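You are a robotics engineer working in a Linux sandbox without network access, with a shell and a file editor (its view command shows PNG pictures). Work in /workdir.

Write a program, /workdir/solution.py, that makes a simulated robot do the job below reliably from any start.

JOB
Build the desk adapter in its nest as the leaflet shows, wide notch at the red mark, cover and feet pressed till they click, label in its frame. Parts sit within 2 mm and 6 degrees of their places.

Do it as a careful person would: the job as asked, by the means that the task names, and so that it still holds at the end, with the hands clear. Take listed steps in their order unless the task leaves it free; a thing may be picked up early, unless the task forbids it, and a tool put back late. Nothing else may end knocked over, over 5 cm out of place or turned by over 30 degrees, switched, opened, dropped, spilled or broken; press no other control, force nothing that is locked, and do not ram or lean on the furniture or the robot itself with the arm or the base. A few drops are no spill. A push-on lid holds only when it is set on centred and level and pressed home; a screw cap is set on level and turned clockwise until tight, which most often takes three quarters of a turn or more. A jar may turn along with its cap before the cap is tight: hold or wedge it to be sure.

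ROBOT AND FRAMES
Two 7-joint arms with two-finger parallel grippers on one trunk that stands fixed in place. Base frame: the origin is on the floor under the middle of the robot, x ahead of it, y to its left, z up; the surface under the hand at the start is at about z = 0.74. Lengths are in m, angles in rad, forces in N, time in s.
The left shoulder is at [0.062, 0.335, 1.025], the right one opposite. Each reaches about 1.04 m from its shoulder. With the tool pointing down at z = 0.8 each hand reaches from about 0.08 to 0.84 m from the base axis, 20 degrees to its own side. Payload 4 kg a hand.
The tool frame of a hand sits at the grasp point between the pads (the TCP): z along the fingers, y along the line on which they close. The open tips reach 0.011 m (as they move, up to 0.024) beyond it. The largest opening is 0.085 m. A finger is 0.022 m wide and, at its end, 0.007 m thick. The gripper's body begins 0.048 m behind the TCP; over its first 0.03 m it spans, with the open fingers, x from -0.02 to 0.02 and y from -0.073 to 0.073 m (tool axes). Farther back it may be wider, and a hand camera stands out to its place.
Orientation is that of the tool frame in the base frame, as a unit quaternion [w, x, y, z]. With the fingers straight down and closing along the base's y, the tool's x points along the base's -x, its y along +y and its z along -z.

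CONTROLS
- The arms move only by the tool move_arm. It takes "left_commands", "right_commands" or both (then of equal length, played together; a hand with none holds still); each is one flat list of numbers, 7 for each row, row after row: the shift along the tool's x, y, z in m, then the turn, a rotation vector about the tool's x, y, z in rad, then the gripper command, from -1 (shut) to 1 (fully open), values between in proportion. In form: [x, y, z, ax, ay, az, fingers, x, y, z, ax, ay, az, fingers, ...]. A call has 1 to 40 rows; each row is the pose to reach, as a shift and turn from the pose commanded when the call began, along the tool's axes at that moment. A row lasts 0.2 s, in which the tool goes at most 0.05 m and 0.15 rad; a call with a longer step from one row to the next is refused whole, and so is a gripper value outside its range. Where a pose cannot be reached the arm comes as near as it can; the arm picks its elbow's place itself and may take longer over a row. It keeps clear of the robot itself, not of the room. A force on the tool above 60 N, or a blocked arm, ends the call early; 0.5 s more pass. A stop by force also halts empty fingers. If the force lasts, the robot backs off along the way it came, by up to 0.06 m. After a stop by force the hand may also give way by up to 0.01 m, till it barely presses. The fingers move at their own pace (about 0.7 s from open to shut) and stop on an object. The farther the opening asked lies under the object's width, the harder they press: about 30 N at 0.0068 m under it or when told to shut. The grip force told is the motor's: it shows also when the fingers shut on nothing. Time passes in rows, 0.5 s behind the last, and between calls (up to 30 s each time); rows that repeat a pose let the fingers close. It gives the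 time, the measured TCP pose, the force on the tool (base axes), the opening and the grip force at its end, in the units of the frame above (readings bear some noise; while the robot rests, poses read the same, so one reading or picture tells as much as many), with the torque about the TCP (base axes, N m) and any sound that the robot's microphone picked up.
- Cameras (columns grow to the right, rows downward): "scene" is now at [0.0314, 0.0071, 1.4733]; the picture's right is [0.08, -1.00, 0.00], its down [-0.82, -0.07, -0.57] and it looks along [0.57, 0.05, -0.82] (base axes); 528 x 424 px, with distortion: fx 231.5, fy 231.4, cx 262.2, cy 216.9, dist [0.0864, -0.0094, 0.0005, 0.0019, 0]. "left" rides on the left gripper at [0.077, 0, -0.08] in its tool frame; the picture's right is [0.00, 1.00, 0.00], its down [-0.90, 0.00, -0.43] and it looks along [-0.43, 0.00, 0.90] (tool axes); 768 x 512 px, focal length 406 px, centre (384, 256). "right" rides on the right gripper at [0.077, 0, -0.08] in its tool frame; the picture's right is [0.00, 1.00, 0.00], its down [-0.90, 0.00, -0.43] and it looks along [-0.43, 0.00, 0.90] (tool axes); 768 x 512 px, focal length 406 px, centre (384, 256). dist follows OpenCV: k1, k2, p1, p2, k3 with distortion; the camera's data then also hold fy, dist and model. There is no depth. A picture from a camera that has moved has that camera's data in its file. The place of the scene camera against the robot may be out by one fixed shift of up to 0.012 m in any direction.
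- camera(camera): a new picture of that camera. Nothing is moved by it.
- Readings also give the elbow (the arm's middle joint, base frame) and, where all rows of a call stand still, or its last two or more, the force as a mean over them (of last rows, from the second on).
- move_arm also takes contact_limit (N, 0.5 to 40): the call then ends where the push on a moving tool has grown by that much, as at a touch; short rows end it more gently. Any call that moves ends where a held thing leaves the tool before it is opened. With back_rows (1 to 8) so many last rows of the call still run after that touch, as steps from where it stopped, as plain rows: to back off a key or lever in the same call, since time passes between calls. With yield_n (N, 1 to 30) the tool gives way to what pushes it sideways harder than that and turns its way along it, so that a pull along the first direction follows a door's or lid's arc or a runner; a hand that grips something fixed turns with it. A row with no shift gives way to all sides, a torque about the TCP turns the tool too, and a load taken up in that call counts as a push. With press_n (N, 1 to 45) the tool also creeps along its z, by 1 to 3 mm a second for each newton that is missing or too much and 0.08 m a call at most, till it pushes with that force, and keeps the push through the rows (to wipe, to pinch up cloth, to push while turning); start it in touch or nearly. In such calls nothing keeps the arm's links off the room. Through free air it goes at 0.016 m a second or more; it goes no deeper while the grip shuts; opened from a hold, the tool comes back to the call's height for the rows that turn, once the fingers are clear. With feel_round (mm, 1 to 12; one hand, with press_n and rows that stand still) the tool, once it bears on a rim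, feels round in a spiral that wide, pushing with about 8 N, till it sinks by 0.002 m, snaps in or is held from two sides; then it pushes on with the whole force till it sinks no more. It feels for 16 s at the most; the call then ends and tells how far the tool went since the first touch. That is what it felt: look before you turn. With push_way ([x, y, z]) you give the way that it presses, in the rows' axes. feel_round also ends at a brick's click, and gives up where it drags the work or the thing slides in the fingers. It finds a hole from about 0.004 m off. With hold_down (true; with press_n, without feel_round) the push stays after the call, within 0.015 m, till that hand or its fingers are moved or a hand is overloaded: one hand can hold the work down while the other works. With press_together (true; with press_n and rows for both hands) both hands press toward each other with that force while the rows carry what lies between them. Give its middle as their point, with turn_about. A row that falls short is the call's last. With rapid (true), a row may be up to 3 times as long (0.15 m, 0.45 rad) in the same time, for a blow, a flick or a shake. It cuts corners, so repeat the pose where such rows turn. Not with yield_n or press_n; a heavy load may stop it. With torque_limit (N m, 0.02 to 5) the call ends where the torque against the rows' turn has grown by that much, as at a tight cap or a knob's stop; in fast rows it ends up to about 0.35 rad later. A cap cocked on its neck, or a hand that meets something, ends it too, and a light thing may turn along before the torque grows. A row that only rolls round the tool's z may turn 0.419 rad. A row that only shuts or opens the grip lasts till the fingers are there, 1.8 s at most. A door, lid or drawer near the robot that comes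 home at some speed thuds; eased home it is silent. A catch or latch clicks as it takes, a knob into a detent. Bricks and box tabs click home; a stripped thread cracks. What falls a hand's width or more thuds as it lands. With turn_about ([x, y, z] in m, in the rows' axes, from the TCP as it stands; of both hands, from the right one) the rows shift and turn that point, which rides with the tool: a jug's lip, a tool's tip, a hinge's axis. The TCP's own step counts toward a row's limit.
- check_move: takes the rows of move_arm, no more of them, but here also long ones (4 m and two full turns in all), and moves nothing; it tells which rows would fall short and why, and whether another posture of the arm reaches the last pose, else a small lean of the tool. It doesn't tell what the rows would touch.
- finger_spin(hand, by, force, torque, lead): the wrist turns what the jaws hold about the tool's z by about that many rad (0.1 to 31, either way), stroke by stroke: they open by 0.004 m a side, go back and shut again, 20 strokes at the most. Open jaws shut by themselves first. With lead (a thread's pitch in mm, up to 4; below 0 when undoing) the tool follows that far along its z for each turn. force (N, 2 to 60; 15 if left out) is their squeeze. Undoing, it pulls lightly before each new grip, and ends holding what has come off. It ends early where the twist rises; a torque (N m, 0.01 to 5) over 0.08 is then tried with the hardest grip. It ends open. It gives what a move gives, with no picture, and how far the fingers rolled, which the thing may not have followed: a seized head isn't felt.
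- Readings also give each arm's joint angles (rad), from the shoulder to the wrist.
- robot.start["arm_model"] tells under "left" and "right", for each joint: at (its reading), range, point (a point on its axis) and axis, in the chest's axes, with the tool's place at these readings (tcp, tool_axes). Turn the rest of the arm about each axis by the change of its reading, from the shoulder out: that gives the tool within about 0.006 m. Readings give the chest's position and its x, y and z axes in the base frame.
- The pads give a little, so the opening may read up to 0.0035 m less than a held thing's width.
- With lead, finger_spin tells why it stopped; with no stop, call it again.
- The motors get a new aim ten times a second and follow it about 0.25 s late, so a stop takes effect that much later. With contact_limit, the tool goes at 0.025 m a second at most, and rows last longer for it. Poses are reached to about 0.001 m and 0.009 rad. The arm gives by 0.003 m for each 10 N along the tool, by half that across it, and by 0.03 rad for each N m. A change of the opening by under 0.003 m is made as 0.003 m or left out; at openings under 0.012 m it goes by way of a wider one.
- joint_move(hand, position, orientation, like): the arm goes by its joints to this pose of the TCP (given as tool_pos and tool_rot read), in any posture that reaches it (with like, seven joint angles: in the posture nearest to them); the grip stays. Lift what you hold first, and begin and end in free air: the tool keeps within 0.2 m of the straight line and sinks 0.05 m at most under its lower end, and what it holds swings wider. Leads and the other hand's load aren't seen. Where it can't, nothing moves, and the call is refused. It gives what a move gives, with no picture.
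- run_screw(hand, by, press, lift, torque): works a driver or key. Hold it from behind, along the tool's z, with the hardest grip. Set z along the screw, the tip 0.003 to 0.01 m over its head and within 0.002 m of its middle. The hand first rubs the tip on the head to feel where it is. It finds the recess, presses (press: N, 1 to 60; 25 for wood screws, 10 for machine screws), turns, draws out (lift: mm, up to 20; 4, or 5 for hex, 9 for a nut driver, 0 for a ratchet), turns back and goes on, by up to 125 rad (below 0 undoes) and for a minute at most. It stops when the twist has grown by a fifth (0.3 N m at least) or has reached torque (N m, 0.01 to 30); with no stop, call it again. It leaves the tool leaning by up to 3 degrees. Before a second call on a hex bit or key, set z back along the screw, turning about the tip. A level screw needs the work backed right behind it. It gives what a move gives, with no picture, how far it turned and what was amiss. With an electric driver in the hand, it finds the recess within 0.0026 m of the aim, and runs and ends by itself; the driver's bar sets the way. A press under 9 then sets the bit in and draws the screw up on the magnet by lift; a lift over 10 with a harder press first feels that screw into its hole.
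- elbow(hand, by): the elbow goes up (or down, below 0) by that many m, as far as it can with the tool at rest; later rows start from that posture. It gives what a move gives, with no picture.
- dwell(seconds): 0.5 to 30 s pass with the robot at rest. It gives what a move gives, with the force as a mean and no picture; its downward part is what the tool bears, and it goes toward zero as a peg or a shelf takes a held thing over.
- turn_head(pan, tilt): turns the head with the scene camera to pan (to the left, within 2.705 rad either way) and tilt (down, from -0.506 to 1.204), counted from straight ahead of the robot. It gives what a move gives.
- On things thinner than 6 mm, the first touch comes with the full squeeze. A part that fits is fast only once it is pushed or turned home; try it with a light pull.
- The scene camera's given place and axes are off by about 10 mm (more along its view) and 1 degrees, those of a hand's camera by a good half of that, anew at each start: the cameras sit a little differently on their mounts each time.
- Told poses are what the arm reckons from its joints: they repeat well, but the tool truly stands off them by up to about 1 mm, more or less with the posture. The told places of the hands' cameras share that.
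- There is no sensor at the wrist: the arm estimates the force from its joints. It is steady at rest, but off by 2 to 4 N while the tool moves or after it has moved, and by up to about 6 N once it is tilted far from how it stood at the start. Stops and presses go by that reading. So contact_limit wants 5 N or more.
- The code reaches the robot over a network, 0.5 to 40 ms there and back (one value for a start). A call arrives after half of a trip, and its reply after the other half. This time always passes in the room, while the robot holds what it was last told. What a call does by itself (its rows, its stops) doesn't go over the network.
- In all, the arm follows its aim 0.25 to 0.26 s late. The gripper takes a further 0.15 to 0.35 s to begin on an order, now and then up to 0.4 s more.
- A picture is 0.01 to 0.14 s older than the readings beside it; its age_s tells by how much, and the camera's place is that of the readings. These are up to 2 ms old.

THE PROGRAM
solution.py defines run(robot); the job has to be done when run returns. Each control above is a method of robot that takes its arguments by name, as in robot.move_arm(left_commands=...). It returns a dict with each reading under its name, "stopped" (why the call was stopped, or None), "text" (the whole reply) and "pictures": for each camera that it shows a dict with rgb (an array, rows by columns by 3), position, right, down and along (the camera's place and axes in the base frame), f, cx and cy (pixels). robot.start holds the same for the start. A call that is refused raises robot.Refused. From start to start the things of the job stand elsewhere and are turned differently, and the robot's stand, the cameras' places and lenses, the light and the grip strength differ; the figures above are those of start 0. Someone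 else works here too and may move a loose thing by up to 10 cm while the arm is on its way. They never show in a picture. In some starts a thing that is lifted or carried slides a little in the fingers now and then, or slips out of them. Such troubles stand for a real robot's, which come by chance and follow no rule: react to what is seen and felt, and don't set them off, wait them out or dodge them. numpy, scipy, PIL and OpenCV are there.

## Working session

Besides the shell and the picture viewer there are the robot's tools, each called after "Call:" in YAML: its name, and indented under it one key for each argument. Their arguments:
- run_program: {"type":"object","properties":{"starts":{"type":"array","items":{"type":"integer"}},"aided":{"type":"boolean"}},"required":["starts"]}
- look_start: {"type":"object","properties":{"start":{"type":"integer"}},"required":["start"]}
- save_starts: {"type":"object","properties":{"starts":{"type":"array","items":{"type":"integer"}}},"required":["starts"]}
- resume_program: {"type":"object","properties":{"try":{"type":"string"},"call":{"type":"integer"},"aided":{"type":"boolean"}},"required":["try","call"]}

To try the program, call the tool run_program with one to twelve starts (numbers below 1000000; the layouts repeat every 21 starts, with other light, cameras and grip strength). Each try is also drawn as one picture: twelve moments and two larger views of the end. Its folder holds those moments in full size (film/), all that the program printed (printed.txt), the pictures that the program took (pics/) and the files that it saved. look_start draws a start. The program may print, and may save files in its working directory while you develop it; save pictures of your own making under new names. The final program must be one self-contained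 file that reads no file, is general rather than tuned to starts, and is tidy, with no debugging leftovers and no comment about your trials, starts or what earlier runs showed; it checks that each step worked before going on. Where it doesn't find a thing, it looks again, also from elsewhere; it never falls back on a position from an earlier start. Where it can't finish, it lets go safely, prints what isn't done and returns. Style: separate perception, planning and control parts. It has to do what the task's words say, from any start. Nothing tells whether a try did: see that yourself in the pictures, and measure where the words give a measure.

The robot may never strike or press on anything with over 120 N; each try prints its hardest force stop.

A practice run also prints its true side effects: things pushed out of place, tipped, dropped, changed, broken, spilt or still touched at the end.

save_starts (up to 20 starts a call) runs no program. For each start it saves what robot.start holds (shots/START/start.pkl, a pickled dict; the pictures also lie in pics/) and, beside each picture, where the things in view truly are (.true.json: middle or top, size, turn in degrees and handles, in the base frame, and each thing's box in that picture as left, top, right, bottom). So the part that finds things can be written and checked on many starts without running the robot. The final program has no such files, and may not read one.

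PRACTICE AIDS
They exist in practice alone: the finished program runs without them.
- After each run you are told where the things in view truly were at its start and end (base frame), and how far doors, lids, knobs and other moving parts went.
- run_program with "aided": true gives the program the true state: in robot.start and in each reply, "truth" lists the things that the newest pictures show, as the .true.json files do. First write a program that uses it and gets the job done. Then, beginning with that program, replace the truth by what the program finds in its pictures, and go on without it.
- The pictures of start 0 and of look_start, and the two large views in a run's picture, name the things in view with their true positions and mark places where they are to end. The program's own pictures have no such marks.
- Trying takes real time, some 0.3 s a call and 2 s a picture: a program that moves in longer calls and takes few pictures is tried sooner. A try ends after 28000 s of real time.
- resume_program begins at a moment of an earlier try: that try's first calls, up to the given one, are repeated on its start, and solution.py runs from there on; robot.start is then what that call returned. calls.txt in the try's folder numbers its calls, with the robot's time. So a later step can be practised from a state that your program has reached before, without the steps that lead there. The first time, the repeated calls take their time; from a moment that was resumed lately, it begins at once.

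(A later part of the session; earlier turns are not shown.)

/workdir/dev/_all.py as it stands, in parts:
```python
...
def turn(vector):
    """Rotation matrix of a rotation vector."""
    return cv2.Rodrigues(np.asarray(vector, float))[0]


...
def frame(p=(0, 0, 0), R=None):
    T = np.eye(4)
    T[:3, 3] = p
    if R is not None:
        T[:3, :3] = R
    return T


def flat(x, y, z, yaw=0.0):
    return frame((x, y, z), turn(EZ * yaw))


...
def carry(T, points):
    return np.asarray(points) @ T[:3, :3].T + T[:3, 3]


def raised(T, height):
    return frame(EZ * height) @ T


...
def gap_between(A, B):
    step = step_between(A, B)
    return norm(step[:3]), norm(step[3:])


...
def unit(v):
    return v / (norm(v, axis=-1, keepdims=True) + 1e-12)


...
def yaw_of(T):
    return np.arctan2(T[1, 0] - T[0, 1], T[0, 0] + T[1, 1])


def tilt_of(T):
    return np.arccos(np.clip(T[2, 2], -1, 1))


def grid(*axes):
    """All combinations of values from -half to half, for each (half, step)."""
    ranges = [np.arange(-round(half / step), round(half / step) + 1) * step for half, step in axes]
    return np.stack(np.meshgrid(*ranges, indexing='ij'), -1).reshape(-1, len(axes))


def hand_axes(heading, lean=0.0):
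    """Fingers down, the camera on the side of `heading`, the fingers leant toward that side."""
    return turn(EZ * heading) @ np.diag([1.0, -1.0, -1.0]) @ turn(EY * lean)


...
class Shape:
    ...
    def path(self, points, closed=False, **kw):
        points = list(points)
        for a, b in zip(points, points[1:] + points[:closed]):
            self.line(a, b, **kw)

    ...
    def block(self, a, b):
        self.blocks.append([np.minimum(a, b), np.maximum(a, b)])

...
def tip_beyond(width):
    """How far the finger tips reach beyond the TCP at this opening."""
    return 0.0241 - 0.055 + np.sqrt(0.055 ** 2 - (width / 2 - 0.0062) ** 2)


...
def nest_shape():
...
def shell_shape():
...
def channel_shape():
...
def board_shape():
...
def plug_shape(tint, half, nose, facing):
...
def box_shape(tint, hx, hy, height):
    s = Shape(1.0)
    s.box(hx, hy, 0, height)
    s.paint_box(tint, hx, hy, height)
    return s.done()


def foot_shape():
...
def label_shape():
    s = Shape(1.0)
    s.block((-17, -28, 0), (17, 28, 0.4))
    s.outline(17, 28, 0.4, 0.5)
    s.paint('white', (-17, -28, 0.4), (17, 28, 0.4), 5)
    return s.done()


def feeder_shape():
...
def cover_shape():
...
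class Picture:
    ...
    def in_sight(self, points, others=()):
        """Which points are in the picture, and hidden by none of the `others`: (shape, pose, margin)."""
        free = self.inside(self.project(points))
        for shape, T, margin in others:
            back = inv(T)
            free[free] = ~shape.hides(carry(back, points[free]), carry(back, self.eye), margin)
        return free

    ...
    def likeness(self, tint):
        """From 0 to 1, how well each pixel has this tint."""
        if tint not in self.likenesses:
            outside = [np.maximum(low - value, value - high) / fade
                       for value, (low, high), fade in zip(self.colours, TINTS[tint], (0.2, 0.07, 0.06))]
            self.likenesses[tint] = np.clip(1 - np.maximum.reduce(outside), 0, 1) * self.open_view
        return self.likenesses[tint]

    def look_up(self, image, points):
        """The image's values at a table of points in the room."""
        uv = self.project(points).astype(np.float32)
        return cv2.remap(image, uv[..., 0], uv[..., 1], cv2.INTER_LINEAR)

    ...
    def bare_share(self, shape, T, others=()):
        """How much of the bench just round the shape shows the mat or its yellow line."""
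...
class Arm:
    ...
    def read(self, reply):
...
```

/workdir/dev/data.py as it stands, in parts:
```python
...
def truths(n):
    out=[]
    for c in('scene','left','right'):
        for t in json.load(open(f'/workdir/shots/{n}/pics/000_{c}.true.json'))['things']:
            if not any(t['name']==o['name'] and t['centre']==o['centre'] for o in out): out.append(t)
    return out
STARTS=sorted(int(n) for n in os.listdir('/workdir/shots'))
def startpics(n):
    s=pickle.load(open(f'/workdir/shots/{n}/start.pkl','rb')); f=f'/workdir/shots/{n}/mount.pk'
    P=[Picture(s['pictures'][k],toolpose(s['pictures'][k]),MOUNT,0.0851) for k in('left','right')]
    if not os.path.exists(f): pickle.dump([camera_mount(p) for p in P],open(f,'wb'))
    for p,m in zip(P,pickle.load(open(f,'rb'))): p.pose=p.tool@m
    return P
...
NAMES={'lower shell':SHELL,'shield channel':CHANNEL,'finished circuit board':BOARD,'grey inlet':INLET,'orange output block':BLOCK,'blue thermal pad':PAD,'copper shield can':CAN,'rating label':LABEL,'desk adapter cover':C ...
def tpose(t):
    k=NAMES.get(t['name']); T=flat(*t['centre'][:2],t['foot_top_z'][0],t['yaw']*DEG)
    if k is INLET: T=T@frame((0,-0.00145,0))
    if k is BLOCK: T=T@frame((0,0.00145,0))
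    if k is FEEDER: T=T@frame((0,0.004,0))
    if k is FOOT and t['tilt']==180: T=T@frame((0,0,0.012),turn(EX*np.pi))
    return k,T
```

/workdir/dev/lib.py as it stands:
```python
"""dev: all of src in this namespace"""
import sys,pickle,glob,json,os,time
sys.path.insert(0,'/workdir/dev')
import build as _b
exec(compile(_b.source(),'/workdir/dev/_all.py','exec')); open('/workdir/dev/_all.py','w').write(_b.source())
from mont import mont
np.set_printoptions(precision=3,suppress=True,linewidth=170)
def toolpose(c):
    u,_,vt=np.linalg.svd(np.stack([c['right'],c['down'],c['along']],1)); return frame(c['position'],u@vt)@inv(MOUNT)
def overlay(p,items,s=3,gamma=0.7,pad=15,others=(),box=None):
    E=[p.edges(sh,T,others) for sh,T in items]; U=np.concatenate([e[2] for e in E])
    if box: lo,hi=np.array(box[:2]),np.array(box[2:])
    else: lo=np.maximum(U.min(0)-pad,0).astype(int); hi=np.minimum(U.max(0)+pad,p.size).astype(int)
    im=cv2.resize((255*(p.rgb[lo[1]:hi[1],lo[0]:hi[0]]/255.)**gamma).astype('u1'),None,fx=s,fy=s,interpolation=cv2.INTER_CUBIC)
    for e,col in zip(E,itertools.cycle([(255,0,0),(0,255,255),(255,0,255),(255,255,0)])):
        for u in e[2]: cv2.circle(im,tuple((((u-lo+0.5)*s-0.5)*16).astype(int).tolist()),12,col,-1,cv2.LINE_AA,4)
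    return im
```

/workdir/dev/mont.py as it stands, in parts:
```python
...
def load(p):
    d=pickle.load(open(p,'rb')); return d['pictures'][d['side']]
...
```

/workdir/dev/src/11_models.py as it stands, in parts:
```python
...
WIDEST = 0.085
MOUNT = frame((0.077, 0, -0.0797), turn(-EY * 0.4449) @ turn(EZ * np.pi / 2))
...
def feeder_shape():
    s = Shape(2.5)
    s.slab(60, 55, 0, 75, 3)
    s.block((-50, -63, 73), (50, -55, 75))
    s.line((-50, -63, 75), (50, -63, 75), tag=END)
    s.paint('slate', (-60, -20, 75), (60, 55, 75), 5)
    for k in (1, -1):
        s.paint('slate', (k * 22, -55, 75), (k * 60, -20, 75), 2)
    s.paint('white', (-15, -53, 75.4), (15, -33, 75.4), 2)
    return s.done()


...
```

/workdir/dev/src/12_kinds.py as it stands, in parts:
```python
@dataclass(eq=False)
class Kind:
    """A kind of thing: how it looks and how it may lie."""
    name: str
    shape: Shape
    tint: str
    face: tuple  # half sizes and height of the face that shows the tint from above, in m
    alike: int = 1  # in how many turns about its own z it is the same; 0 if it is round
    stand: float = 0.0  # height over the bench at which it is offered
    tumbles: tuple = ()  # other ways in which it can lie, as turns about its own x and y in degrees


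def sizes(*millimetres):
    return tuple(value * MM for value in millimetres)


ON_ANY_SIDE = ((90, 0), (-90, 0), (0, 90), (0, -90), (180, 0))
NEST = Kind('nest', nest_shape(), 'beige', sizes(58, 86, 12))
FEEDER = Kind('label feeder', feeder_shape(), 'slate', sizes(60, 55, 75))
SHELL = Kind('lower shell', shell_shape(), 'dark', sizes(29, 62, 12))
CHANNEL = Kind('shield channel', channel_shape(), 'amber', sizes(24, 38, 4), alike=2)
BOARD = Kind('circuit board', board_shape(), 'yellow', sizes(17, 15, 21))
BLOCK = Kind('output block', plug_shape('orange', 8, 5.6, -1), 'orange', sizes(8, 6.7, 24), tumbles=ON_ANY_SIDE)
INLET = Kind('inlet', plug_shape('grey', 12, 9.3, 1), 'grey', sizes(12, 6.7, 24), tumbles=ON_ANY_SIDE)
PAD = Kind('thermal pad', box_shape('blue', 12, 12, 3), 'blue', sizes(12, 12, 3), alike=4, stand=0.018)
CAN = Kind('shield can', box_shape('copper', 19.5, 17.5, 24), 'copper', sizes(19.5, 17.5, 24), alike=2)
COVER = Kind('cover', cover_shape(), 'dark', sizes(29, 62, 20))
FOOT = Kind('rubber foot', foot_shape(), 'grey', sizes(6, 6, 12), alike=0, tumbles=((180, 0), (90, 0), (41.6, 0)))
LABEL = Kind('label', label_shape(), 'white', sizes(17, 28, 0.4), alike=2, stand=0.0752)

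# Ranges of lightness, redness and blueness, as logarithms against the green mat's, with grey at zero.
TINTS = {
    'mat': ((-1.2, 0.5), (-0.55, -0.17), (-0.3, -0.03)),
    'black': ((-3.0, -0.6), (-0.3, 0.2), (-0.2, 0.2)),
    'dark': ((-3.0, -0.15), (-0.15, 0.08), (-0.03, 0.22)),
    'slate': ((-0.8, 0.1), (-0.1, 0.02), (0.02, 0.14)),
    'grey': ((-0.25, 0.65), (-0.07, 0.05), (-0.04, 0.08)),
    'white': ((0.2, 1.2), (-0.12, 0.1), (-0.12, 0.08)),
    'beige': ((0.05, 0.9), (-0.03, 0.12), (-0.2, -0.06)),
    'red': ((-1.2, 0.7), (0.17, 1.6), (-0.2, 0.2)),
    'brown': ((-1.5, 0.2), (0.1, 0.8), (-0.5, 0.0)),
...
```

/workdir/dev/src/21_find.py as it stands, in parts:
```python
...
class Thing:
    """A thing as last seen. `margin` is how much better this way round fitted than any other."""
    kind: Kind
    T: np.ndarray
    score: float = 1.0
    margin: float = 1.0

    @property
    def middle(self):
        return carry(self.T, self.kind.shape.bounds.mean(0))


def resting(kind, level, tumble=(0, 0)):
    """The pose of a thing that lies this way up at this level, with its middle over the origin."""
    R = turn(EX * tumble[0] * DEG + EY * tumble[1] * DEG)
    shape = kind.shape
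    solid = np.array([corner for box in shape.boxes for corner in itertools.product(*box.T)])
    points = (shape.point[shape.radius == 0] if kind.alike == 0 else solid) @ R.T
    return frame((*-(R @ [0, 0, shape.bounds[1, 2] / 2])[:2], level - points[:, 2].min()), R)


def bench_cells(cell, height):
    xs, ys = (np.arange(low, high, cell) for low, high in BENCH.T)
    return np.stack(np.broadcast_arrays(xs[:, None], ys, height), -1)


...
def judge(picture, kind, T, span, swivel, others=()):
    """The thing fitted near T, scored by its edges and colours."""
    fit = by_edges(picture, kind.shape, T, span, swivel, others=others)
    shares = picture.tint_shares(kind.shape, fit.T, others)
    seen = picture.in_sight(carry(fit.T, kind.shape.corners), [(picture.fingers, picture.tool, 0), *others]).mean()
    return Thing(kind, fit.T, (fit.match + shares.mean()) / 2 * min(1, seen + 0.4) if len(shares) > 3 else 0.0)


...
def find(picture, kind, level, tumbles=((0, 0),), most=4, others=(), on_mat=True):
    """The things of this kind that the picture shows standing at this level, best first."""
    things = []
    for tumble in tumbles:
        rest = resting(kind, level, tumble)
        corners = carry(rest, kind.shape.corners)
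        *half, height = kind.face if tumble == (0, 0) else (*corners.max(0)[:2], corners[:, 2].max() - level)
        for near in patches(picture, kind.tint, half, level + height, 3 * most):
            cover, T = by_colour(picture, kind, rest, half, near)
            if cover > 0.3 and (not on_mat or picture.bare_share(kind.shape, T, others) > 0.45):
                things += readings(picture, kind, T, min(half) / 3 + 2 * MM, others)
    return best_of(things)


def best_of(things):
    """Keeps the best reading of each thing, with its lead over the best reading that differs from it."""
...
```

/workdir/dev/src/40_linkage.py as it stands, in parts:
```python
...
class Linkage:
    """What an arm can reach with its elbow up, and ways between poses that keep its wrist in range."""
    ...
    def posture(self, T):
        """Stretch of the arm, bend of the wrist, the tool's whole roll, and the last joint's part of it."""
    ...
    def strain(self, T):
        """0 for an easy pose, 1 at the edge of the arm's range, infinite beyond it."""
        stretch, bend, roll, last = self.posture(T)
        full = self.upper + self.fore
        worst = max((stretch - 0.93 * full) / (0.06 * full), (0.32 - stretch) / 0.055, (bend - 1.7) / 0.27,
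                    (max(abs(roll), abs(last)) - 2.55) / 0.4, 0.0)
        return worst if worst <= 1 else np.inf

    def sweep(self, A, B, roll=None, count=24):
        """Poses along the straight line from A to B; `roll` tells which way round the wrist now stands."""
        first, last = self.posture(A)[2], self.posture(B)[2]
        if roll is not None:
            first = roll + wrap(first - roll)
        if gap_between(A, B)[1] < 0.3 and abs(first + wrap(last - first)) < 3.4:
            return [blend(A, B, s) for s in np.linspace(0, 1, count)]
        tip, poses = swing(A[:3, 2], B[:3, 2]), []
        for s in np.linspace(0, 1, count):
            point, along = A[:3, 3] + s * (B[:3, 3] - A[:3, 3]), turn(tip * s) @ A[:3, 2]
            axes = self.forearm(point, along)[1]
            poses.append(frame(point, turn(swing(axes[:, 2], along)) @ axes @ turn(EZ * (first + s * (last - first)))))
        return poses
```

View /workdir/dev/v.png

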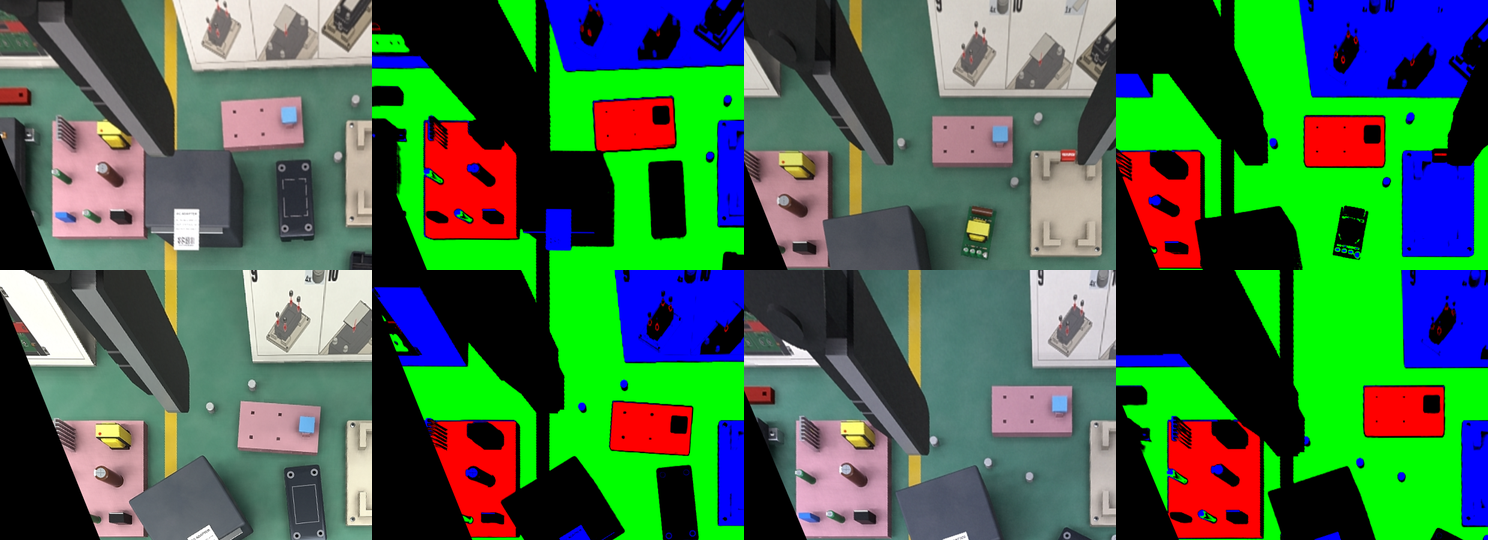

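```bash
cd /workdir/dev; python - <<'E'
s=open('src/12_kinds.py').read()
a=s.index('@dataclass(eq=False)'); b=s.index('# Ranges of lightness')
new='''@dataclass(eq=False)
class Kind:
    """A kind of thing: how it looks, how it may lie and how it is held. Lengths are in m."""
    name: str
    shape: Shape
    tint: str
    face: tuple  # half sizes and height of the face that shows the tint from above
    widths: tuple = ()  # across the jaws when they close along its x and along its y; 0 where they can't
    hold: tuple = ()  # height at which it is held, and the lowest that the fingers may go when it is set in
    alike: int = 1  # in how many turns about its own z it is the same; 0 if it is round
    count: int = 1
    stand: float = 0.0  # height over the bench at which it is offered
    tumbles: tuple = ()  # other ways in which it can lie, as turns about its own x and y in degrees


def mm(*values):
    return tuple(value * MM for value in values)


ON_ANY_SIDE = ((90, 0), (-90, 0), (0, 90), (0, -90), (180, 0))
NEST = Kind('nest', nest_shape(), 'beige', mm(58, 86, 12))
FEEDER = Kind('label feeder', feeder_shape(), 'slate', mm(60, 55, 75))
SHELL = Kind('lower shell', shell_shape(), 'dark', mm(29, 62, 12), mm(58, 0), mm(11, 3))
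CHANNEL = Kind('shield channel', channel_shape(), 'amber', mm(24, 38, 4), mm(51, 0), mm(21, 16), alike=2)
BOARD = Kind('circuit board', board_shape(), 'yellow', mm(17, 15, 21), mm(0, 30.8), mm(13, 7))
BLOCK = Kind('output block', plug_shape('orange', 8, 5.6, -1), 'orange', mm(8, 6.7, 24), mm(16, 16.3), mm(20, 15.8),
             tumbles=ON_ANY_SIDE)
INLET = Kind('inlet', plug_shape('grey', 12, 9.3, 1), 'grey', mm(12, 6.7, 24), mm(24, 16.3), mm(20, 15.8),
             tumbles=ON_ANY_SIDE)
PAD = Kind('thermal pad', box_shape('blue', 12, 12, 3), 'blue', mm(12, 12, 3), mm(0, 24), mm(1.5, -2), alike=4, stand=0.018)
CAN = Kind('shield can', box_shape('copper', 19.5, 17.5, 24), 'copper', mm(19.5, 17.5, 24), mm(39, 35), mm(17, 10), alike=2,
           tumbles=((90, 0), (0, 90)))
COVER = Kind('cover', cover_shape(), 'dark', mm(29, 62, 20), mm(58, 0), mm(12, 4))
FOOT = Kind('rubber foot', foot_shape(), 'grey', mm(6, 6, 12), mm(13, 0), mm(8, 5.3), alike=0, count=4,
            tumbles=((180, 0), (90, 0), (41.6, 0)))
LABEL = Kind('label', label_shape(), 'white', mm(17, 28, 0.4), alike=2, stand=0.0752)


@dataclass(eq=False)
class Step:
    """One step of the leaflet: a part, the thing that takes it, and its place on that thing."""
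    kind: Kind
    base: Kind
    place: tuple
    entry: float  # height over its place from which it may touch something
    jaws: int = 0  # its own axis along which the jaws must close to find room
    press: float = 0.0  # force that makes it click


STEPS = [Step(SHELL, NEST, mm(0, 0, 12), 10 * MM),
         Step(CHANNEL, SHELL, mm(0, 0, 3.6), 14.5 * MM),
         Step(BOARD, SHELL, mm(0, 0, 7.1), 20.5 * MM, jaws=1),
         Step(BLOCK, SHELL, mm(0, -51.85, 3.6), 14.5 * MM),
         Step(INLET, SHELL, mm(0, 51.85, 3.6), 14.5 * MM),
         Step(PAD, BOARD, mm(0, 0, 21), 2 * MM, jaws=1),
         Step(CAN, BOARD, mm(0, 0, 1.6), 22.5 * MM, jaws=1),
         Step(COVER, SHELL, mm(0, 0, 18), 15 * MM, press=35),
         *(Step(FOOT, COVER, mm(19.14 * sx, 49.33 * sy, 16), 4 * MM, press=25) for sx, sy in QUADRANTS)]

'''
open('src/12_kinds.py','w').write(s[:a]+new+s[b:])
s=open('src/21_find.py').read()
s=s.replace('''    margin: float = 1.0

    @property''','''    margin: float = 1.0
    built: bool = False

    @property''')
open('src/21_find.py','w').write(s)
E
cat > src/22_bench.py <<'E'
LEAST_SCORE = 0.55
LEAFLET_LEAN = 30 * DEG
BIG_THINGS_FIRST = ((NEST,), (FEEDER,), (SHELL, COVER), (CHANNEL, BOARD), (PAD,), (CAN,), (INLET, BLOCK, FOOT))


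def seen_from_above(pictures, tints, cells):
    """For each cell, how well any picture shows one of these tints there."""
    return np.max([p.look_up(p.likeness(tint), cells) for p in pictures for tint in tints], 0)


def find_leaflet(pictures, level):
    """The leaflet as a solid: it stands where the longest white edge meets the mat."""
    cells = bench_cells(2 * MM, level + 4 * MM)
    mat, white = (seen_from_above(pictures, tints, cells) > 0.5 for tints in (['mat'], ['white', 'beige']))
    edge = cells[2:-3][mat[:-5] & white[5:]]
    best = np.zeros((0, 3)), None
    for yaw in grid((0.4, 0.01))[:, 0] if len(edge) else ():
        local = edge @ turn(EZ * yaw)
        counts, bins = np.histogram(local[:, 0], np.arange(0, 1.2, 4 * MM))
        line = local[abs(local[:, 0] - bins[counts.argmax()] - 2 * MM) < 5 * MM]
        best = max(best, (line, yaw), key=lambda pair: len(pair[0]))
    line, yaw = best
    if len(line) < 200:
        return []
    left, right = np.percentile(line[:, 1], [2, 98])
    T = flat(0, 0, level, yaw) @ frame((line[:, 0].mean(), (left + right) / 2, 0), turn(EY * LEAFLET_LEAN))
    return [(box_shape('white', 5, (right - left) / 2 / MM + 15, 320), T)]


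def find_trays(pictures, level):
    """The pink holders as solids. One that is larger than the pad's is taken to carry tall parts."""
    cells = bench_cells(2 * MM, level + 6 * MM)
    pink = np.uint8(seen_from_above(pictures, ['pink'], cells) > 0.5)
    trays = []
    for outline in cv2.findContours(pink, cv2.RETR_EXTERNAL, cv2.CHAIN_APPROX_SIMPLE)[0]:
        if cv2.contourArea(outline) > 600:
            (x, y), size, angle = cv2.minAreaRect(np.float32(cells[outline[:, 0, 1], outline[:, 0, 0], :2]))
            shape = box_shape('pink', *(np.array(size) / 2 / MM + 2), 45 if max(size) > 0.16 else 8)
            trays.append((shape, flat(x, y, level, angle * DEG)))
    return trays


class Bench:
    """What stands where, as last seen."""

    def __init__(self):
        self.level, self.things, self.fixtures = 0.74, [], []
        self.cells = bench_cells(5 * MM, self.level)
        self.bare = np.zeros(self.cells.shape[:2])

    def loose(self, kind):
        return [thing for thing in self.things if thing.kind is kind and not thing.built]

    def the(self, kind):
        return next((thing for thing in self.things if thing.kind is kind), None)

    def missing(self, kind):
        return kind.count - sum(thing.kind is kind for thing in self.things)

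    def solids(self, *but):
        return [(thing.kind.shape, thing.T) for thing in self.things if thing not in but] + self.fixtures

    def screens(self, *but):
        """The things as they may hide others."""
        return [(thing.kind.shape, thing.T, 0.5 * MM) for thing in self.things if thing not in but]

    def place_for(self, step):
        return self.the(step.base).T @ frame(step.place)

    def is_free(self, thing):
        """Whether the thing stands apart from all that is known."""
        point = np.r_[thing.middle, 0.7 * min(thing.kind.face[:2])][None]
        return clearance(point, [(t.kind.shape, t.T) for t in self.things], rough=True) > 0

    def check(self, thing, pictures):
        """The thing as fitted anew in the nearest picture that shows it, scored by all that do; None if none does."""
        others, points = self.screens(thing), carry(thing.T, thing.kind.shape.corners)
        showing = [p for p in pictures if p.in_sight(points, [(p.fingers, p.tool, MM), *others]).mean() > 0.7]
        showing.sort(key=lambda p: norm(p.eye - thing.middle))
        seen = [judge(p, thing.kind, thing.T, 4 * MM, 0, others) for p in showing[:3]]
        if not seen:
            return None
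        score = np.mean([each.score for each in seen])
        return Thing(thing.kind, next(each.T for each in seen if each.score >= score - 0.1), score, thing.margin)

    def forget_moved(self, pictures):
        """Drops the loose things that these pictures don't show in their places, and returns how many."""
        before = len(self.things)
        for thing in [t for t in self.things if not t.built and t.kind is not NEST]:
            seen = self.check(thing, pictures)
            if seen and seen.score < LEAST_SCORE - 0.05:
                self.things.remove(thing)
            elif seen and gap_between(seen.T, thing.T)[0] > 2 * MM:
                thing.T = seen.T
        return before - len(self.things)

    def seek(self, pictures, tumbled=False):
        """Adds the missing things that these pictures show."""
        for kinds in BIG_THINGS_FIRST:
            found = []
            for kind in filter(self.missing, kinds):
                ways = [(0, 0), *(kind.tumbles if tumbled else ())]
                for level in {kind.stand, 0.0} if tumbled else {kind.stand}:
                    found += best_of([thing for p in pictures for thing in
                                      find(p, kind, self.level + level, ways, 2 + kind.count, self.screens(), not level)
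                                      if thing.score > LEAST_SCORE - 0.1 and self.is_free(thing)])
            for thing in sorted(filter(None, (self.check(thing, pictures) for thing in found)), key=lambda t: -t.score):
                if thing.score > LEAST_SCORE and self.missing(thing.kind) and self.is_free(thing):
                    self.things.append(thing)

    def map_out(self, pictures):
        """Takes in pictures that cover the bench."""
        self.fixtures = find_leaflet(pictures, self.level) + find_trays(pictures, self.level)
        self.bare = seen_from_above(pictures, ['mat'], self.cells)
        self.forget_moved(pictures)
        self.seek(pictures)
E
cat > src/13_room.py <<'E'
def clearance(balls, solids, rough=False):
    """The least room between balls (x, y, z, radius) and solids (shape, pose), up to 30 mm."""
    least = 30 * MM
    for shape, T in solids:
        local = (balls[:, :3] - T[:3, 3]) @ T[:3, :3]
        room = norm(local - np.clip(local, *shape.bounds), axis=1) - balls[:, 3]
        near = room < least
        if near.any() and len(shape.boxes) > 1 and not rough:
            local = local[near, None]
            room = norm(local - np.clip(local, shape.boxes[:, 0], shape.boxes[:, 1]), axis=2) - balls[near, 3:]
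        least = min(least, room.min())
    return least


def balls_at(T, balls):
    return np.c_[carry(T, balls[:, :3]), balls[:, 3]]


@lru_cache(64)
def hand_balls(width):
    """Balls along the outline of the hand at this opening, in the tool frame."""
    w, end = width / MM / 2, tip_beyond(width) / MM + 1
    pad = [(11, end - 37), (11, end - 5.1), (9.5, end - 1.5), (5.8, end), (0, end)]
    chains = [([(x, w + depth, z) for x, z in pad], 0, 3) for depth in (0.2, 3.4, 6.8)]
    chains += [([(0, w + 11, end - 16), (5, w + 11, end - 16), (5, w + 11, end - 37)], 3, 5),
               ([(8, w + 11, end - 40), (8, w + 26, end - 59), (8, 57 + w / 7, -70 - w / 2)], 9, 8),
               ([(14, w + 7, end - 52), (14, 13, -84)], 9, 8)]
    balls = [(sx * x, sy * y, z, radius) for path, radius, spacing in chains for a, b in zip(path, path[1:])
             for x, y, z in np.linspace(a, b, int(norm(np.subtract(a, b)) / spacing) + 2) for sx, sy in QUADRANTS]
    balls += [(77, y, -92, 30) for y in (-12, 12)] + [(50, 0, z, 45) for z in (-150, -200)]
    balls += [(0, 0, z, 50) for z in range(-120, -340, -30)]
    return np.unique(np.round(balls, 3), axis=0) * MM


@lru_cache(16)
def shape_balls(shape):
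    """Points all through the box that holds a shape."""
    axes = [np.linspace(low, high, int((high - low) / (10 * MM)) + 2) for low, high in shape.bounds.T]
    return np.array(list(itertools.product(*axes, [0.0])))
E
cat > t_bench.py <<'E'
from data import *
for n in [int(a) for a in sys.argv[1:]] or STARTS[:21]:
    P=startpics(n); b=Bench(); t0=time.time(); b.map_out(P); dt=time.time()-t0
    tr=[tpose(t) for t in truths(n)]
    fp=[(t.kind.name,t.T[:2,3].round(3).tolist(),round(t.score,2)) for t in b.things if t.kind is not NEST and not any(k is t.kind and norm((T-t.T)[:2,3])<0.012 for k,T in tr)]
    print(n,'t%.1f'%dt,'missing',[(k.name,b.missing(k)) for ks in BIG_THINGS_FIRST for k in ks if b.missing(k)],'FP',fp,'min',round(min(t.score for t in b.things),2),[(T[:2,3].round(3).tolist(),(s.bounds[1]*1e3).round().tolist()) for s,T in b.fixtures])
E
python t_bench.py
```

```text
0 t6.9 missing [('lower shell', 1), ('circuit board', 1)] FP [('cover', [0.707, -0.348], np.float64(0.59)), ('inlet', [0.516, 0.342], np.float64(0.63))] min 0.59 [([0.787, 0.198], [5.0, 217.0, 320.0]), ([0.706, 0.237], [42.0, 70.0, 8.0]), ([0.601, 0.54], [97.0, 62.0, 45.0])]
1 t8.2 missing [] FP [] min 0.7 [([0.84, 0.094], [5.0, 215.0, 320.0]), ([0.744, 0.183], [44.0, 68.0, 8.0]), ([0.65, 0.456], [78.0, 98.0, 45.0])]
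2 t7.3 missing [('lower shell', 1)] FP [('rubber foot', [0.605, -0.321], np.float64(0.68))] min 0.68 [([0.788, 0.113], [5.0, 218.0, 320.0]), ([0.711, 0.286], [68.0, 43.0, 8.0]), ([0.6, 0.533], [103.0, 50.0, 45.0])]
3 t8.2 missing [('shield channel', 1)] FP [('rubber foot', [0.604, -0.321], np.float64(0.72))] min 0.71 [([0.847, 0.133], [5.0, 216.0, 320.0]), ([0.67, 0.293], [71.0, 42.0, 8.0]), ([0.655, 0.495], [99.0, 46.0, 45.0])]
4 t7.0 missing [] FP [] min 0.64 [([0.79, 0.237], [5.0, 372.0, 320.0]), ([0.715, 0.24], [68.0, 43.0, 8.0]), ([0.601, 0.54], [97.0, 62.0, 45.0])]
5 t7.4 missing [('shield can', 1)] FP [] min 0.75 [([0.79, 0.133], [5.0, 220.0, 320.0]), ([0.7, 0.282], [45.0, 71.0, 8.0]), ([0.601, 0.565], [37.0, 97.0, 45.0])]
6 t7.0 missing [] FP [] min 0.7 [([0.797, 0.173], [5.0, 402.0, 320.0]), ([0.686, 0.155], [68.0, 43.0, 8.0]), ([0.602, 0.452], [72.0, 98.0, 45.0])]
7 t6.1 missing [('shield channel', 1), ('circuit board', 1)] FP [('rubber foot', [0.624, -0.223], np.float64(0.69)), ('rubber foot', [0.796, -0.008], np.float64(0.66))] min 0.66 [([0.794, 0.199], [5.0, 218.0, 320.0]), ([0.723, 0.329], [43.0, 68.0, 8.0])]
8 t7.0 missing [] FP [('rubber foot', [0.586, -0.272], np.float64(0.68)), ('rubber foot', [0.477, 0.381], np.float64(0.64)), ('rubber foot', [0.479, 0.35], np.float64(0.63))] min 0.62 [([0.79, 0.169], [5.0, 220.0, 320.0]), ([0.668, 0.298], [43.0, 70.0, 8.0]), ([0.6, 0.563], [39.0, 98.0, 45.0])]
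9 t6.7 missing [] FP [('rubber foot', [0.628, -0.32], np.float64(0.68)), ('rubber foot', [0.804, 0.165], np.float64(0.64))] min 0.64 [([0.798, 0.085], [5.0, 222.0, 320.0]), ([0.725, 0.227], [72.0, 44.0, 8.0]), ([0.6, 0.538], [64.0, 98.0, 45.0])]
10 t8.1 missing [] FP [] min 0.69 [([0.79, 0.159], [5.0, 448.0, 320.0]), ([0.715, 0.14], [68.0, 43.0, 8.0]), ([0.601, 0.456], [99.0, 78.0, 45.0])]
11 t6.6 missing [('shield can', 1)] FP [('rubber foot', [0.734, 0.043], np.float64(0.74)), ('inlet', [0.804, 0.22], np.float64(0.7))] min 0.7 [([0.79, 0.151], [5.0, 216.0, 320.0]), ([0.724, 0.294], [69.0, 44.0, 8.0]), ([0.6, 0.565], [37.0, 96.0, 45.0])]
12 t6.4 missing [('lower shell', 1)] FP [] min 0.79 [([0.794, 0.17], [5.0, 217.0, 320.0]), ([0.684, 0.314], [43.0, 69.0, 8.0]), ([0.6, 0.563], [99.0, 40.0, 45.0])]
13 t7.1 missing [] FP [('rubber foot', [0.624, -0.371], np.float64(0.69))] min 0.55 [([0.834, 0.034], [5.0, 219.0, 320.0]), ([0.773, 0.179], [71.0, 44.0, 8.0]), ([0.651, 0.506], [99.0, 78.0, 45.0])]
14 t7.3 missing [('circuit board', 1)] FP [] min 0.71 [([0.786, 0.183], [5.0, 218.0, 320.0]), ([0.701, 0.269], [69.0, 43.0, 8.0]), ([0.602, 0.564], [38.0, 98.0, 45.0])]
15 t8.0 missing [] FP [] min 0.67 [([0.787, 0.247], [5.0, 356.0, 320.0]), ([0.722, 0.232], [44.0, 70.0, 8.0]), ([0.602, 0.539], [63.0, 98.0, 45.0])]
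16 t7.3 missing [] FP [('rubber foot', [0.569, 0.385], np.float64(0.74)), ('inlet', [0.828, 0.139], np.float64(0.58))] min 0.58 [([0.835, -0.03], [5.0, 218.0, 320.0]), ([0.752, 0.213], [70.0, 43.0, 8.0]), ([0.652, 0.502], [99.0, 74.0, 45.0])]
17 t8.3 missing [] FP [] min 0.74 [([0.833, 0.221], [5.0, 384.0, 320.0]), ([0.722, 0.195], [44.0, 69.0, 8.0]), ([0.65, 0.503], [79.0, 98.0, 45.0])]
18 t7.8 missing [('output block', 1)] FP [('rubber foot', [0.633, -0.318], np.float64(0.74))] min 0.74 [([0.836, 0.099], [5.0, 216.0, 320.0]), ([0.742, 0.239], [70.0, 43.0, 8.0]), ([0.648, 0.538], [98.0, 64.0, 45.0])]
19 t7.6 missing [] FP [('inlet', [0.609, -0.367], np.float64(0.61))] min 0.61 [([0.83, 0.027], [5.0, 220.0, 320.0]), ([0.742, 0.176], [70.0, 43.0, 8.0]), ([0.649, 0.508], [102.0, 76.0, 45.0])]
20 t7.6 missing [('cover', 1)] FP [('rubber foot', [0.591, -0.42], np.float64(0.74))] min 0.74 [([0.794, 0.148], [5.0, 387.0, 320.0]), ([0.715, 0.142], [68.0, 43.0, 8.0]), ([0.608, 0.42], [110.0, 32.0, 45.0])]
```

```bash
cd /workdir/dev; python - <<'E'
s=open('src/11_models.py').read()
s=s.replace("""    s.block((-50, -63, 73), (50, -55, 75))
""","""    s.block((-50, -63, 73), (50, -55, 75))
    s.block((-18, -88, 74.6), (18, -55, 75))
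""")
open('src/11_models.py','w').write(s)
s=open('src/21_find.py').read()
s=s.replace("picture.bare_share(kind.shape, T, others) > 0.45","picture.bare_share(kind.shape, T, others) > 0.5")
open('src/21_find.py','w').write(s)
s=open('src/22_bench.py').read()
s=s.replace("""        return [(thing.kind.shape, thing.T, 0.5 * MM) for thing in self.things if thing not in but]
""","""        return [(thing.kind.shape, thing.T, 0.5 * MM) for thing in self.things if thing not in but]
""")
s=s.replace("""        return clearance(point, [(t.kind.shape, t.T) for t in self.things], rough=True) > 0
""","""        return clearance(point, self.solids(), rough=True) > 0
""").replace("0.7 * min(thing.kind.face[:2])]","min(thing.kind.face[:2]) / 2]")
open('src/22_bench.py','w').write(s)
s=open('src/40_linkage.py').read()
s=s.replace('''    def sweep(self''','''    def within(self, T):
        """T, drawn toward the shoulder or pushed off it as far as it takes to be in reach."""
        way = T[:3, 3] - self.hand * T[:3, 2] - self.shoulder
        wanted = np.clip(norm(way), 0.27, 0.985 * (self.upper + self.fore))
        shift = np.sqrt(max(wanted ** 2 - way[2] ** 2, 0)) - norm(way[:2])
        return frame(unit(way * [1, 1, 0]) * shift) @ T

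    def sweep(self''')
open('src/40_linkage.py','w').write(s)
E
cat > src/41_grips.py <<'E'
HOVER = 0.05  # height over a grip from which the hand looks and comes down
LEANS = np.array([0, 8, -8, 15, -15, 22, -22, 30, -30, 38, -38, 46, 54, 62]) * DEG
ROLLS = np.array([0, 7, -7, 14, -14, 20, -20]) * DEG


@dataclass(eq=False)
class Move:
    """One carry of a thing by one hand."""
    side: str
    thing: Thing
    start: np.ndarray  # the thing's pose, as that one of its equal poses to which the grip applies
    take: np.ndarray  # the tool's pose as it grips
    grip: np.ndarray  # the tool's pose in the frame of the held thing
    width: float
    opening: float
    goal: np.ndarray
    final: bool = True


def equal_poses(kind, T):
    """The poses that can't be told from T. A round thing that lies has only two with its x level."""
    if kind.alike == 0 and abs(T[2, 2]) < 0.95:
        T = T @ flat(0, 0, 0, np.arctan2(-T[2, 0], T[2, 1]))
    count = kind.alike or (16 if abs(T[2, 2]) >= 0.95 else 2)
    return [T @ flat(0, 0, 0, 2 * np.pi * k / count) for k in range(count)]


def pad_drop(R, width):
    """How far the pads reach under the middle of their ends when the tool has these axes."""
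    across, along = abs(R[2, 0]), abs(R[2, 2])
    return 5.8 * MM * across + 5.1 * MM * (np.hypot(across, along) - along) + (width / 2 + 7 * MM) * abs(R[2, 1])


SEATS = grid((0.007, 0.001), (0.006, 0.00025)) + [0, 0.006]  # across the pads, and behind their ends


def seat_grip(kind, R, width, poses):
    """The deepest grip with the tool's axes R, in the thing's frame, that keeps the pads off what is under it."""
    centre, spare = EZ * kind.hold[0], np.inf
    for T in poses:
        axes = T[:3, :3] @ R
        if tilt_of(T) < 0.3:
            room = kind.hold[0] - kind.hold[1]
        else:
            room = centre @ T[2, :3] - (solid_points(kind) @ T[2, :3]).min() - 1.5 * MM
        spare = np.minimum(spare, room - pad_drop(axes, width) + SEATS @ axes[2, [0, 2]])
    merit = np.where(spare >= 0, SEATS[:, 1] - 0.6 * abs(SEATS[:, 0]), -1)
    across, depth = SEATS[merit.argmax()]
    grip = frame(centre + across * R[:, 0] + (depth - tip_beyond(width) - MM) * R[:, 2], R)
    return (grip, merit.max()) if merit.max() > -1 else (None, 0)


class Planner:
    """Chooses hands, grips, views and ways among the things on the bench."""

    def __init__(self, bench, linkages):
        self.bench, self.linkages = bench, linkages

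    def room(self, T, width, *but):
        balls = balls_at(T, hand_balls(round(width, 3)))
        return min(clearance(balls, self.bench.solids(*but)), (balls[:, 2] - balls[:, 3]).min() - self.bench.level + MM)

    def effort(self, side, T):
        """How hard it is for this arm to come down to the tool pose T."""
        linkage = self.linkages[side]
        if T[2, 2] > -0.4:
            return np.inf
        return max(linkage.strain(T), linkage.strain(raised(T, 0.03))) ** 2 + (tilt_of(-T) / (35 * DEG)) ** 2

    def options(self, thing, goals, axes, rolls):
        """Hands and grips that reach both the thing and one of the goals, whatever may be in the way."""
        kind, starts = thing.kind, equal_poses(thing.kind, thing.T)
        whole = LEANS if tilt_of(thing.T) + tilt_of(goals[0]) < 0.3 else np.arange(-180, 180, 10) * DEG
        for side, axis, back, lean in itertools.product(self.linkages, axes, (0, np.pi)[:1 + (kind.alike == 1)], whole):
            R, centre = hand_axes(np.pi / 2 * (1 - axis) + back, lean), EZ * kind.hold[0]
            rough = frame(centre - 0.018 * R[:, 2], R)
            ends = [(self.effort(side, P @ rough), P) for P in goals if (P @ rough)[2, 2] < -0.4]
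            ends = sorted((end for end in ends if end[0] < np.inf), key=lambda end: end[0])
            for T, roll in itertools.product(starts if ends else (), rolls):
                rolled = frame(centre, turn(R[:, 0] * roll)) @ frame(-centre)
                cost = self.effort(side, T @ rolled @ rough) + abs(roll) / (5 * DEG)
                if cost < np.inf:
                    yield cost + ends[0][0], side, axis, R, T, rolled, ends

    def carry_to(self, thing, goals, axes, rolls=(0,), sides=None):
        """The best move of the thing to one of the goals, and its cost; None if there is none."""
        kind, best = thing.kind, (np.inf, None)
        for cost, side, axis, R, T, rolled, ends in sorted(self.options(thing, goals, axes, rolls), key=lambda o: o[0]):
            if cost >= best[0]:
                break
            width = kind.widths[axis]
            grip, merit = seat_grip(kind, R, width, [T, ends[0][1]])
            if grip is None or sides and side not in sides:
                continue
            take = T @ rolled @ grip
            take = raised(take, pad_drop(take, width) - pad_drop(T @ grip, width))
            room, opening = max((min(self.room(take, opening, thing), 4 * MM) + opening / 4, opening)
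                                for opening in (width + 0.016, width + 0.011, width + 0.006))
            room = min(room - opening / 4, self.room(take, width, thing))
            if room < 1.2 * MM:
                continue
            cost += (4 * MM - room) / (2 * MM) + (width + 0.016 - opening) / 0.01 + max(0, 3 * MM - merit) / (3 * MM)
            for effort, P in ends:
                if cost + effort - ends[0][0] < best[0] and self.room(P @ grip, width + 0.005, thing) > 0.8 * MM:
                    best = cost + effort - ends[0][0], Move(side, thing, T, take, grip, width, opening, P)
        return best

    def free_spots(self, thing):
        """Bare places on the bench, well away from all else, nearest to the middle between the arms first."""
        bench, reach = self.bench, norm(thing.kind.shape.bounds[1, :2]) + 0.025
        left = norm((bench.cells - thing.middle)[..., :2], axis=-1) < reach
        gaps = cv2.distanceTransform(np.uint8((bench.bare > 0.5) | left), cv2.DIST_L2, 3) * 5 * MM
        middle = np.mean([linkage.shoulder for linkage in self.linkages.values()], 0) + 0.4 * EX
        spots = []
        for cell in sorted(bench.cells[gaps > reach], key=lambda cell: norm(cell - middle)):
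            if all(norm(cell - spot) > 0.06 for spot in spots) and \
                    clearance(np.r_[cell, reach][None], bench.solids(thing)) > 0 and len(spots) < 5:
                spots.append(cell)
        return spots

    def next_move(self, thing, step):
        """The move that sets the thing in its place, or else one that lays it down where it is easier to take."""
        kind, places = thing.kind, equal_poses(thing.kind, self.bench.place_for(step))
        cost, move = self.carry_to(thing, places, [step.jaws])
        if cost < 4:
            return move
        best, axes = (cost - 3, move), [axis for axis in (0, 1) if kind.widths[axis]]
        for tumble in sorted([(0, 0), *kind.tumbles], key=norm):
            if best[1] is not move or norm(tumble) > max(0, tilt_of(thing.T) / DEG - 20):
                break
            rests = [flat(*spot[:2], 0, yaw_of(places[0]) + k * np.pi / 4) @ resting(kind, self.bench.level, tumble)
                     for spot in self.free_spots(thing) for k in range(8)]
            if tumble == (0, 0) and kind.alike:
                rests = [T for T in rests if self.may_go_on(thing, T, places, step)]
            for rolls in ((0,), ROLLS) if rests else ():
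                cost, relay = self.carry_to(thing, rests, axes, rolls)
                if cost < best[0]:
                    relay.final, best = False, (cost, relay)
                    break
        return best[1]

    def may_go_on(self, thing, T, places, step):
        """Whether the thing, laid down at T, could then be set in its place with ease."""
        before, thing.T = thing.T, T
        cost = self.carry_to(thing, places, [step.jaws])[0]
        thing.T = before
        return cost < 2

    def view(self, point, eyes, arms, width=WIDEST):
        """The arm and the tool pose that best show the point from one of these eye points."""
        options = []
        for eye, heading, lean in itertools.product(eyes, np.arange(12) * 30 * DEG, np.array([-25, -10, 10, 25]) * DEG):
            R = hand_axes(heading, lean)
            T = frame(eye - R @ MOUNT[:3, 3], R)
            right, down, along = unit(carry(inv(T @ MOUNT), point))
            if abs(right) < 0.3 and -0.3 < down < 0.15 and along > 0:
                options += [(arm.linkage.strain(T) ** 2 + abs(arm.linkage.posture(T)[2] - arm.roll) / 3 + abs(lean)
                             + np.hypot(right, down) + rank, arm, T) for rank, arm in enumerate(arms)]
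        for cost, arm, T in sorted(options, key=lambda option: option[0]):
            if cost < np.inf and self.room(T, width) > 12 * MM:
                return arm, T
        return None, None

    def way(self, arm, T, load=None):
        """Poses that lead up, across and down to T, as low as is safe. `load` is a thing in the hand."""
        linkage, balls = arm.linkage, hand_balls(round(max(arm.opening, arm.width), 3))
        if load:
            balls = np.r_[balls, balls_at(inv(arm.pose) @ load.T, shape_balls(load.kind.shape))]
        solids, ends = self.bench.solids(load), (arm.aim, T)
        for height in min(end[2, 3] for end in ends) + np.arange(0, 0.3, 0.015):
            high = [linkage.within(raised(end, max(0.0, height - end[2, 3]))) for end in ends]
            across = [linkage.within(pose) for pose in linkage.sweep(*high, arm.roll)]
            if all(clearance(there, solids, rough=True) > 10 * MM and (there[:, 2] - there[:, 3]).min() > self.bench.level + 0.012
                   for there in (balls_at(pose, balls) for pose in across)):
                break
        return [*across, T]
E
python - <<'E'
s=open('/workdir/dev/src/21_find.py').read()
a=s.index('def resting'); b=s.index('def bench_cells')
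s=s[:a]+'''@lru_cache(16)
def solid_points(kind):
    """The outermost points of a thing, in its own frame."""
    shape = kind.shape
    if kind.alike == 0:
        return shape.point[shape.radius == 0]
    return np.array([corner for box in shape.boxes for corner in itertools.product(*box.T)])


def resting(kind, level, tumble=(0, 0)):
    """The pose of a thing that lies this way up at this level, with its middle over the origin."""
    R = turn(EX * tumble[0] * DEG + EY * tumble[1] * DEG)
    return frame((*-(R @ [0, 0, kind.shape.bounds[1, 2] / 2])[:2], level - (solid_points(kind) @ R[2]).min()), R)


'''+s[b:]
open('/workdir/dev/src/21_find.py','w').write(s)
E
cat > t_plan.py <<'E'
from data import *
W=pickle.load(open('layouts.pk','rb')); K={k.name:k for k in list(NAMES.values())+[NEST]}
def mk(n):
    P=startpics(n); b=Bench(); b.fixtures=find_leaflet(P,0.74)+find_trays(P,0.74); b.bare=seen_from_above(P,['mat'],b.cells)
    b.bare[(b.cells[...,0]>0.31)&(b.cells[...,0]<0.5)&(abs(b.cells[...,1]-W[n][0][1][1,3])<0.38)]=1
    b.things=[Thing(K[nm],T) for nm,T in W[n] if nm!='label']; b.the(NEST).T[2,3]=0.74
    s=pickle.load(open(f'/workdir/shots/{n}/start.pkl','rb'))
    return b,Planner(b,{k:Linkage(s,k) for k in('left','right')})
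if __name__=='__main__':
  for n in [int(a) for a in sys.argv[1:]] or range(21):
    b,pl=mk(n); out=[]; t0=time.time()
    for st in STEPS:
        if not b.loose(st.kind): continue
        th=b.loose(st.kind)[0]; o=st.kind.name.split()[-1][:4]
        for i in range(5):
            m=pl.next_move(th,st)
            if m is None: o+=' NONE'; break
            l=lambda T: int(round(np.arcsin(T[2,0])/DEG))
            o+=' %s%d'%(m.side[0].upper(),l(m.take))+('/%d'%l(m.goal@m.grip) if abs(l(m.take)-l(m.goal@m.grip))>2 else '')+('r%d'%round(np.arcsin(m.take[2,1])/DEG) if abs(m.take[2,1])>0.05 else '')+('' if m.opening-m.width>0.015 else 'o%d'%round((m.opening-m.width)*1e3))+('' if m.final else '>')
            th.T=m.goal
            if m.final: break
        th.T=b.place_for(st); th.built=True; out.append(o)
    print(n,'t%.0f'%(time.time()-t0),' | '.join(out),flush=True)
E
python t_plan.py
```

```text
0 t1 shel L0 | chan R0 | boar L0 | bloc R-8 | inle L-8 | pad L0 | can R0 | cove L0 | foot L0 | foot L0 | foot L0 | foot L0
1 t1 shel R0 | chan R0 | boar R0 | bloc R0 | inle R-8 | pad L8 | can R8 | cove L0 | foot L15 | foot R15 | foot R8 | foot L15
2 t1 shel L0 | chan L0 | boar R0 | bloc R0 | inle L-8 | pad L0 | can L0 | cove L0 | foot L8 | foot L0 | foot L0
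3 t2 shel R0r-7> L0 | chan L15 | boar L0 | bloc R15 | inle L15 | pad L0 | can L0 | cove L0 | foot L8 | foot L0 | foot R15
4 t5 shel R0 | chan L0 | boar L0 | bloc L-8 | inle R8 | pad L0 | can R0 | cove L0 | foot L8 | foot NONE | foot L0 | foot L0
5 t1 shel L0 | chan R8 | boar R-8 | bloc L0 | inle L0 | pad L0 | can L8 | cove L0 | foot L0 | foot L0 | foot L0 | foot L0
6 t1 shel R0 | chan R8 | boar L0 | bloc R0 | inle R0 | pad L0 | can R0 | cove L0 | foot R0 | foot L0 | foot R8 | foot L8
7 t0 shel L0 | chan L0 | boar L8 | bloc R8 | inle L15 | pad L0 | can L0 | cove L0 | foot L0 | foot L0
8 t0 shel L0 | chan R8 | boar L0 | bloc R0 | inle L0 | pad L0 | can R22 | cove L0 | foot L0
9 t1 shel L0 | chan R0 | boar R-8 | bloc R0 | inle L0 | pad L0 | can L0 | cove L0 | foot L0 | foot L8
10 t6 shel R0 | chan R0 | boar R0 | bloc L0 | inle R0 | pad L0 | can R0 | cove R0 | foot R8 | foot NONE | foot L0 | foot L0
11 t5 shel L0 | chan L0 | boar L0 | bloc R0 | inle L8 | pad L0 | can L8 | cove L0 | foot L0 | foot L8 | foot NONE | foot L0
12 t1 shel L0 | chan L-8 | boar L-8 | bloc R15 | inle L0 | pad L0 | can L0 | cove L0 | foot L0 | foot L15 | foot L0 | foot L8
13 t2 shel L0 | chan R8 | boar L-22> L0 | bloc L0 | inle R15 | pad L8 | can R8 | cove L0 | foot L8 | foot L8 | foot L0
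14 t2 shel L0 | chan R0r-20> L0 | boar L0 | bloc L0 | inle L0 | pad L0 | can L0 | cove L0 | foot L0 | foot L0 | foot L0 | foot L0
15 t1 shel L0 | chan R8 | boar L8 | bloc R8 | inle R8 | pad L0 | can L0 | cove L0 | foot L0 | foot L0 | foot L0 | foot L0
16 t1 shel L0 | chan R8 | boar L0 | bloc R0 | inle L38 | pad L8 | can R8 | cove L0 | foot L8 | foot L8 | foot L0
17 t9 shel R8 | chan R8 | boar L0 | bloc R0 | inle R-8> L8 | pad L0 | can R15 | cove L0 | foot L8 | foot R15 | foot NONE | foot L0
18 t1 shel R8 | chan L8 | boar R-15 | bloc R0 | inle L8 | pad L0 | can L15 | cove L0 | foot L8 | foot L8 | foot L0
19 t3 shel R0 | chan R8 | boar L0 | bloc R0 | inle R15> L8 | pad L8 | can L0 | cove L0 | foot L8 | foot L22 | foot L0 | foot L0
20 t5 shel L0 | chan R0 | boar R0 | bloc R0 | inle R0 | pad L0 | can R0 | cove L0 | foot L8 | foot NONE | foot L0
```

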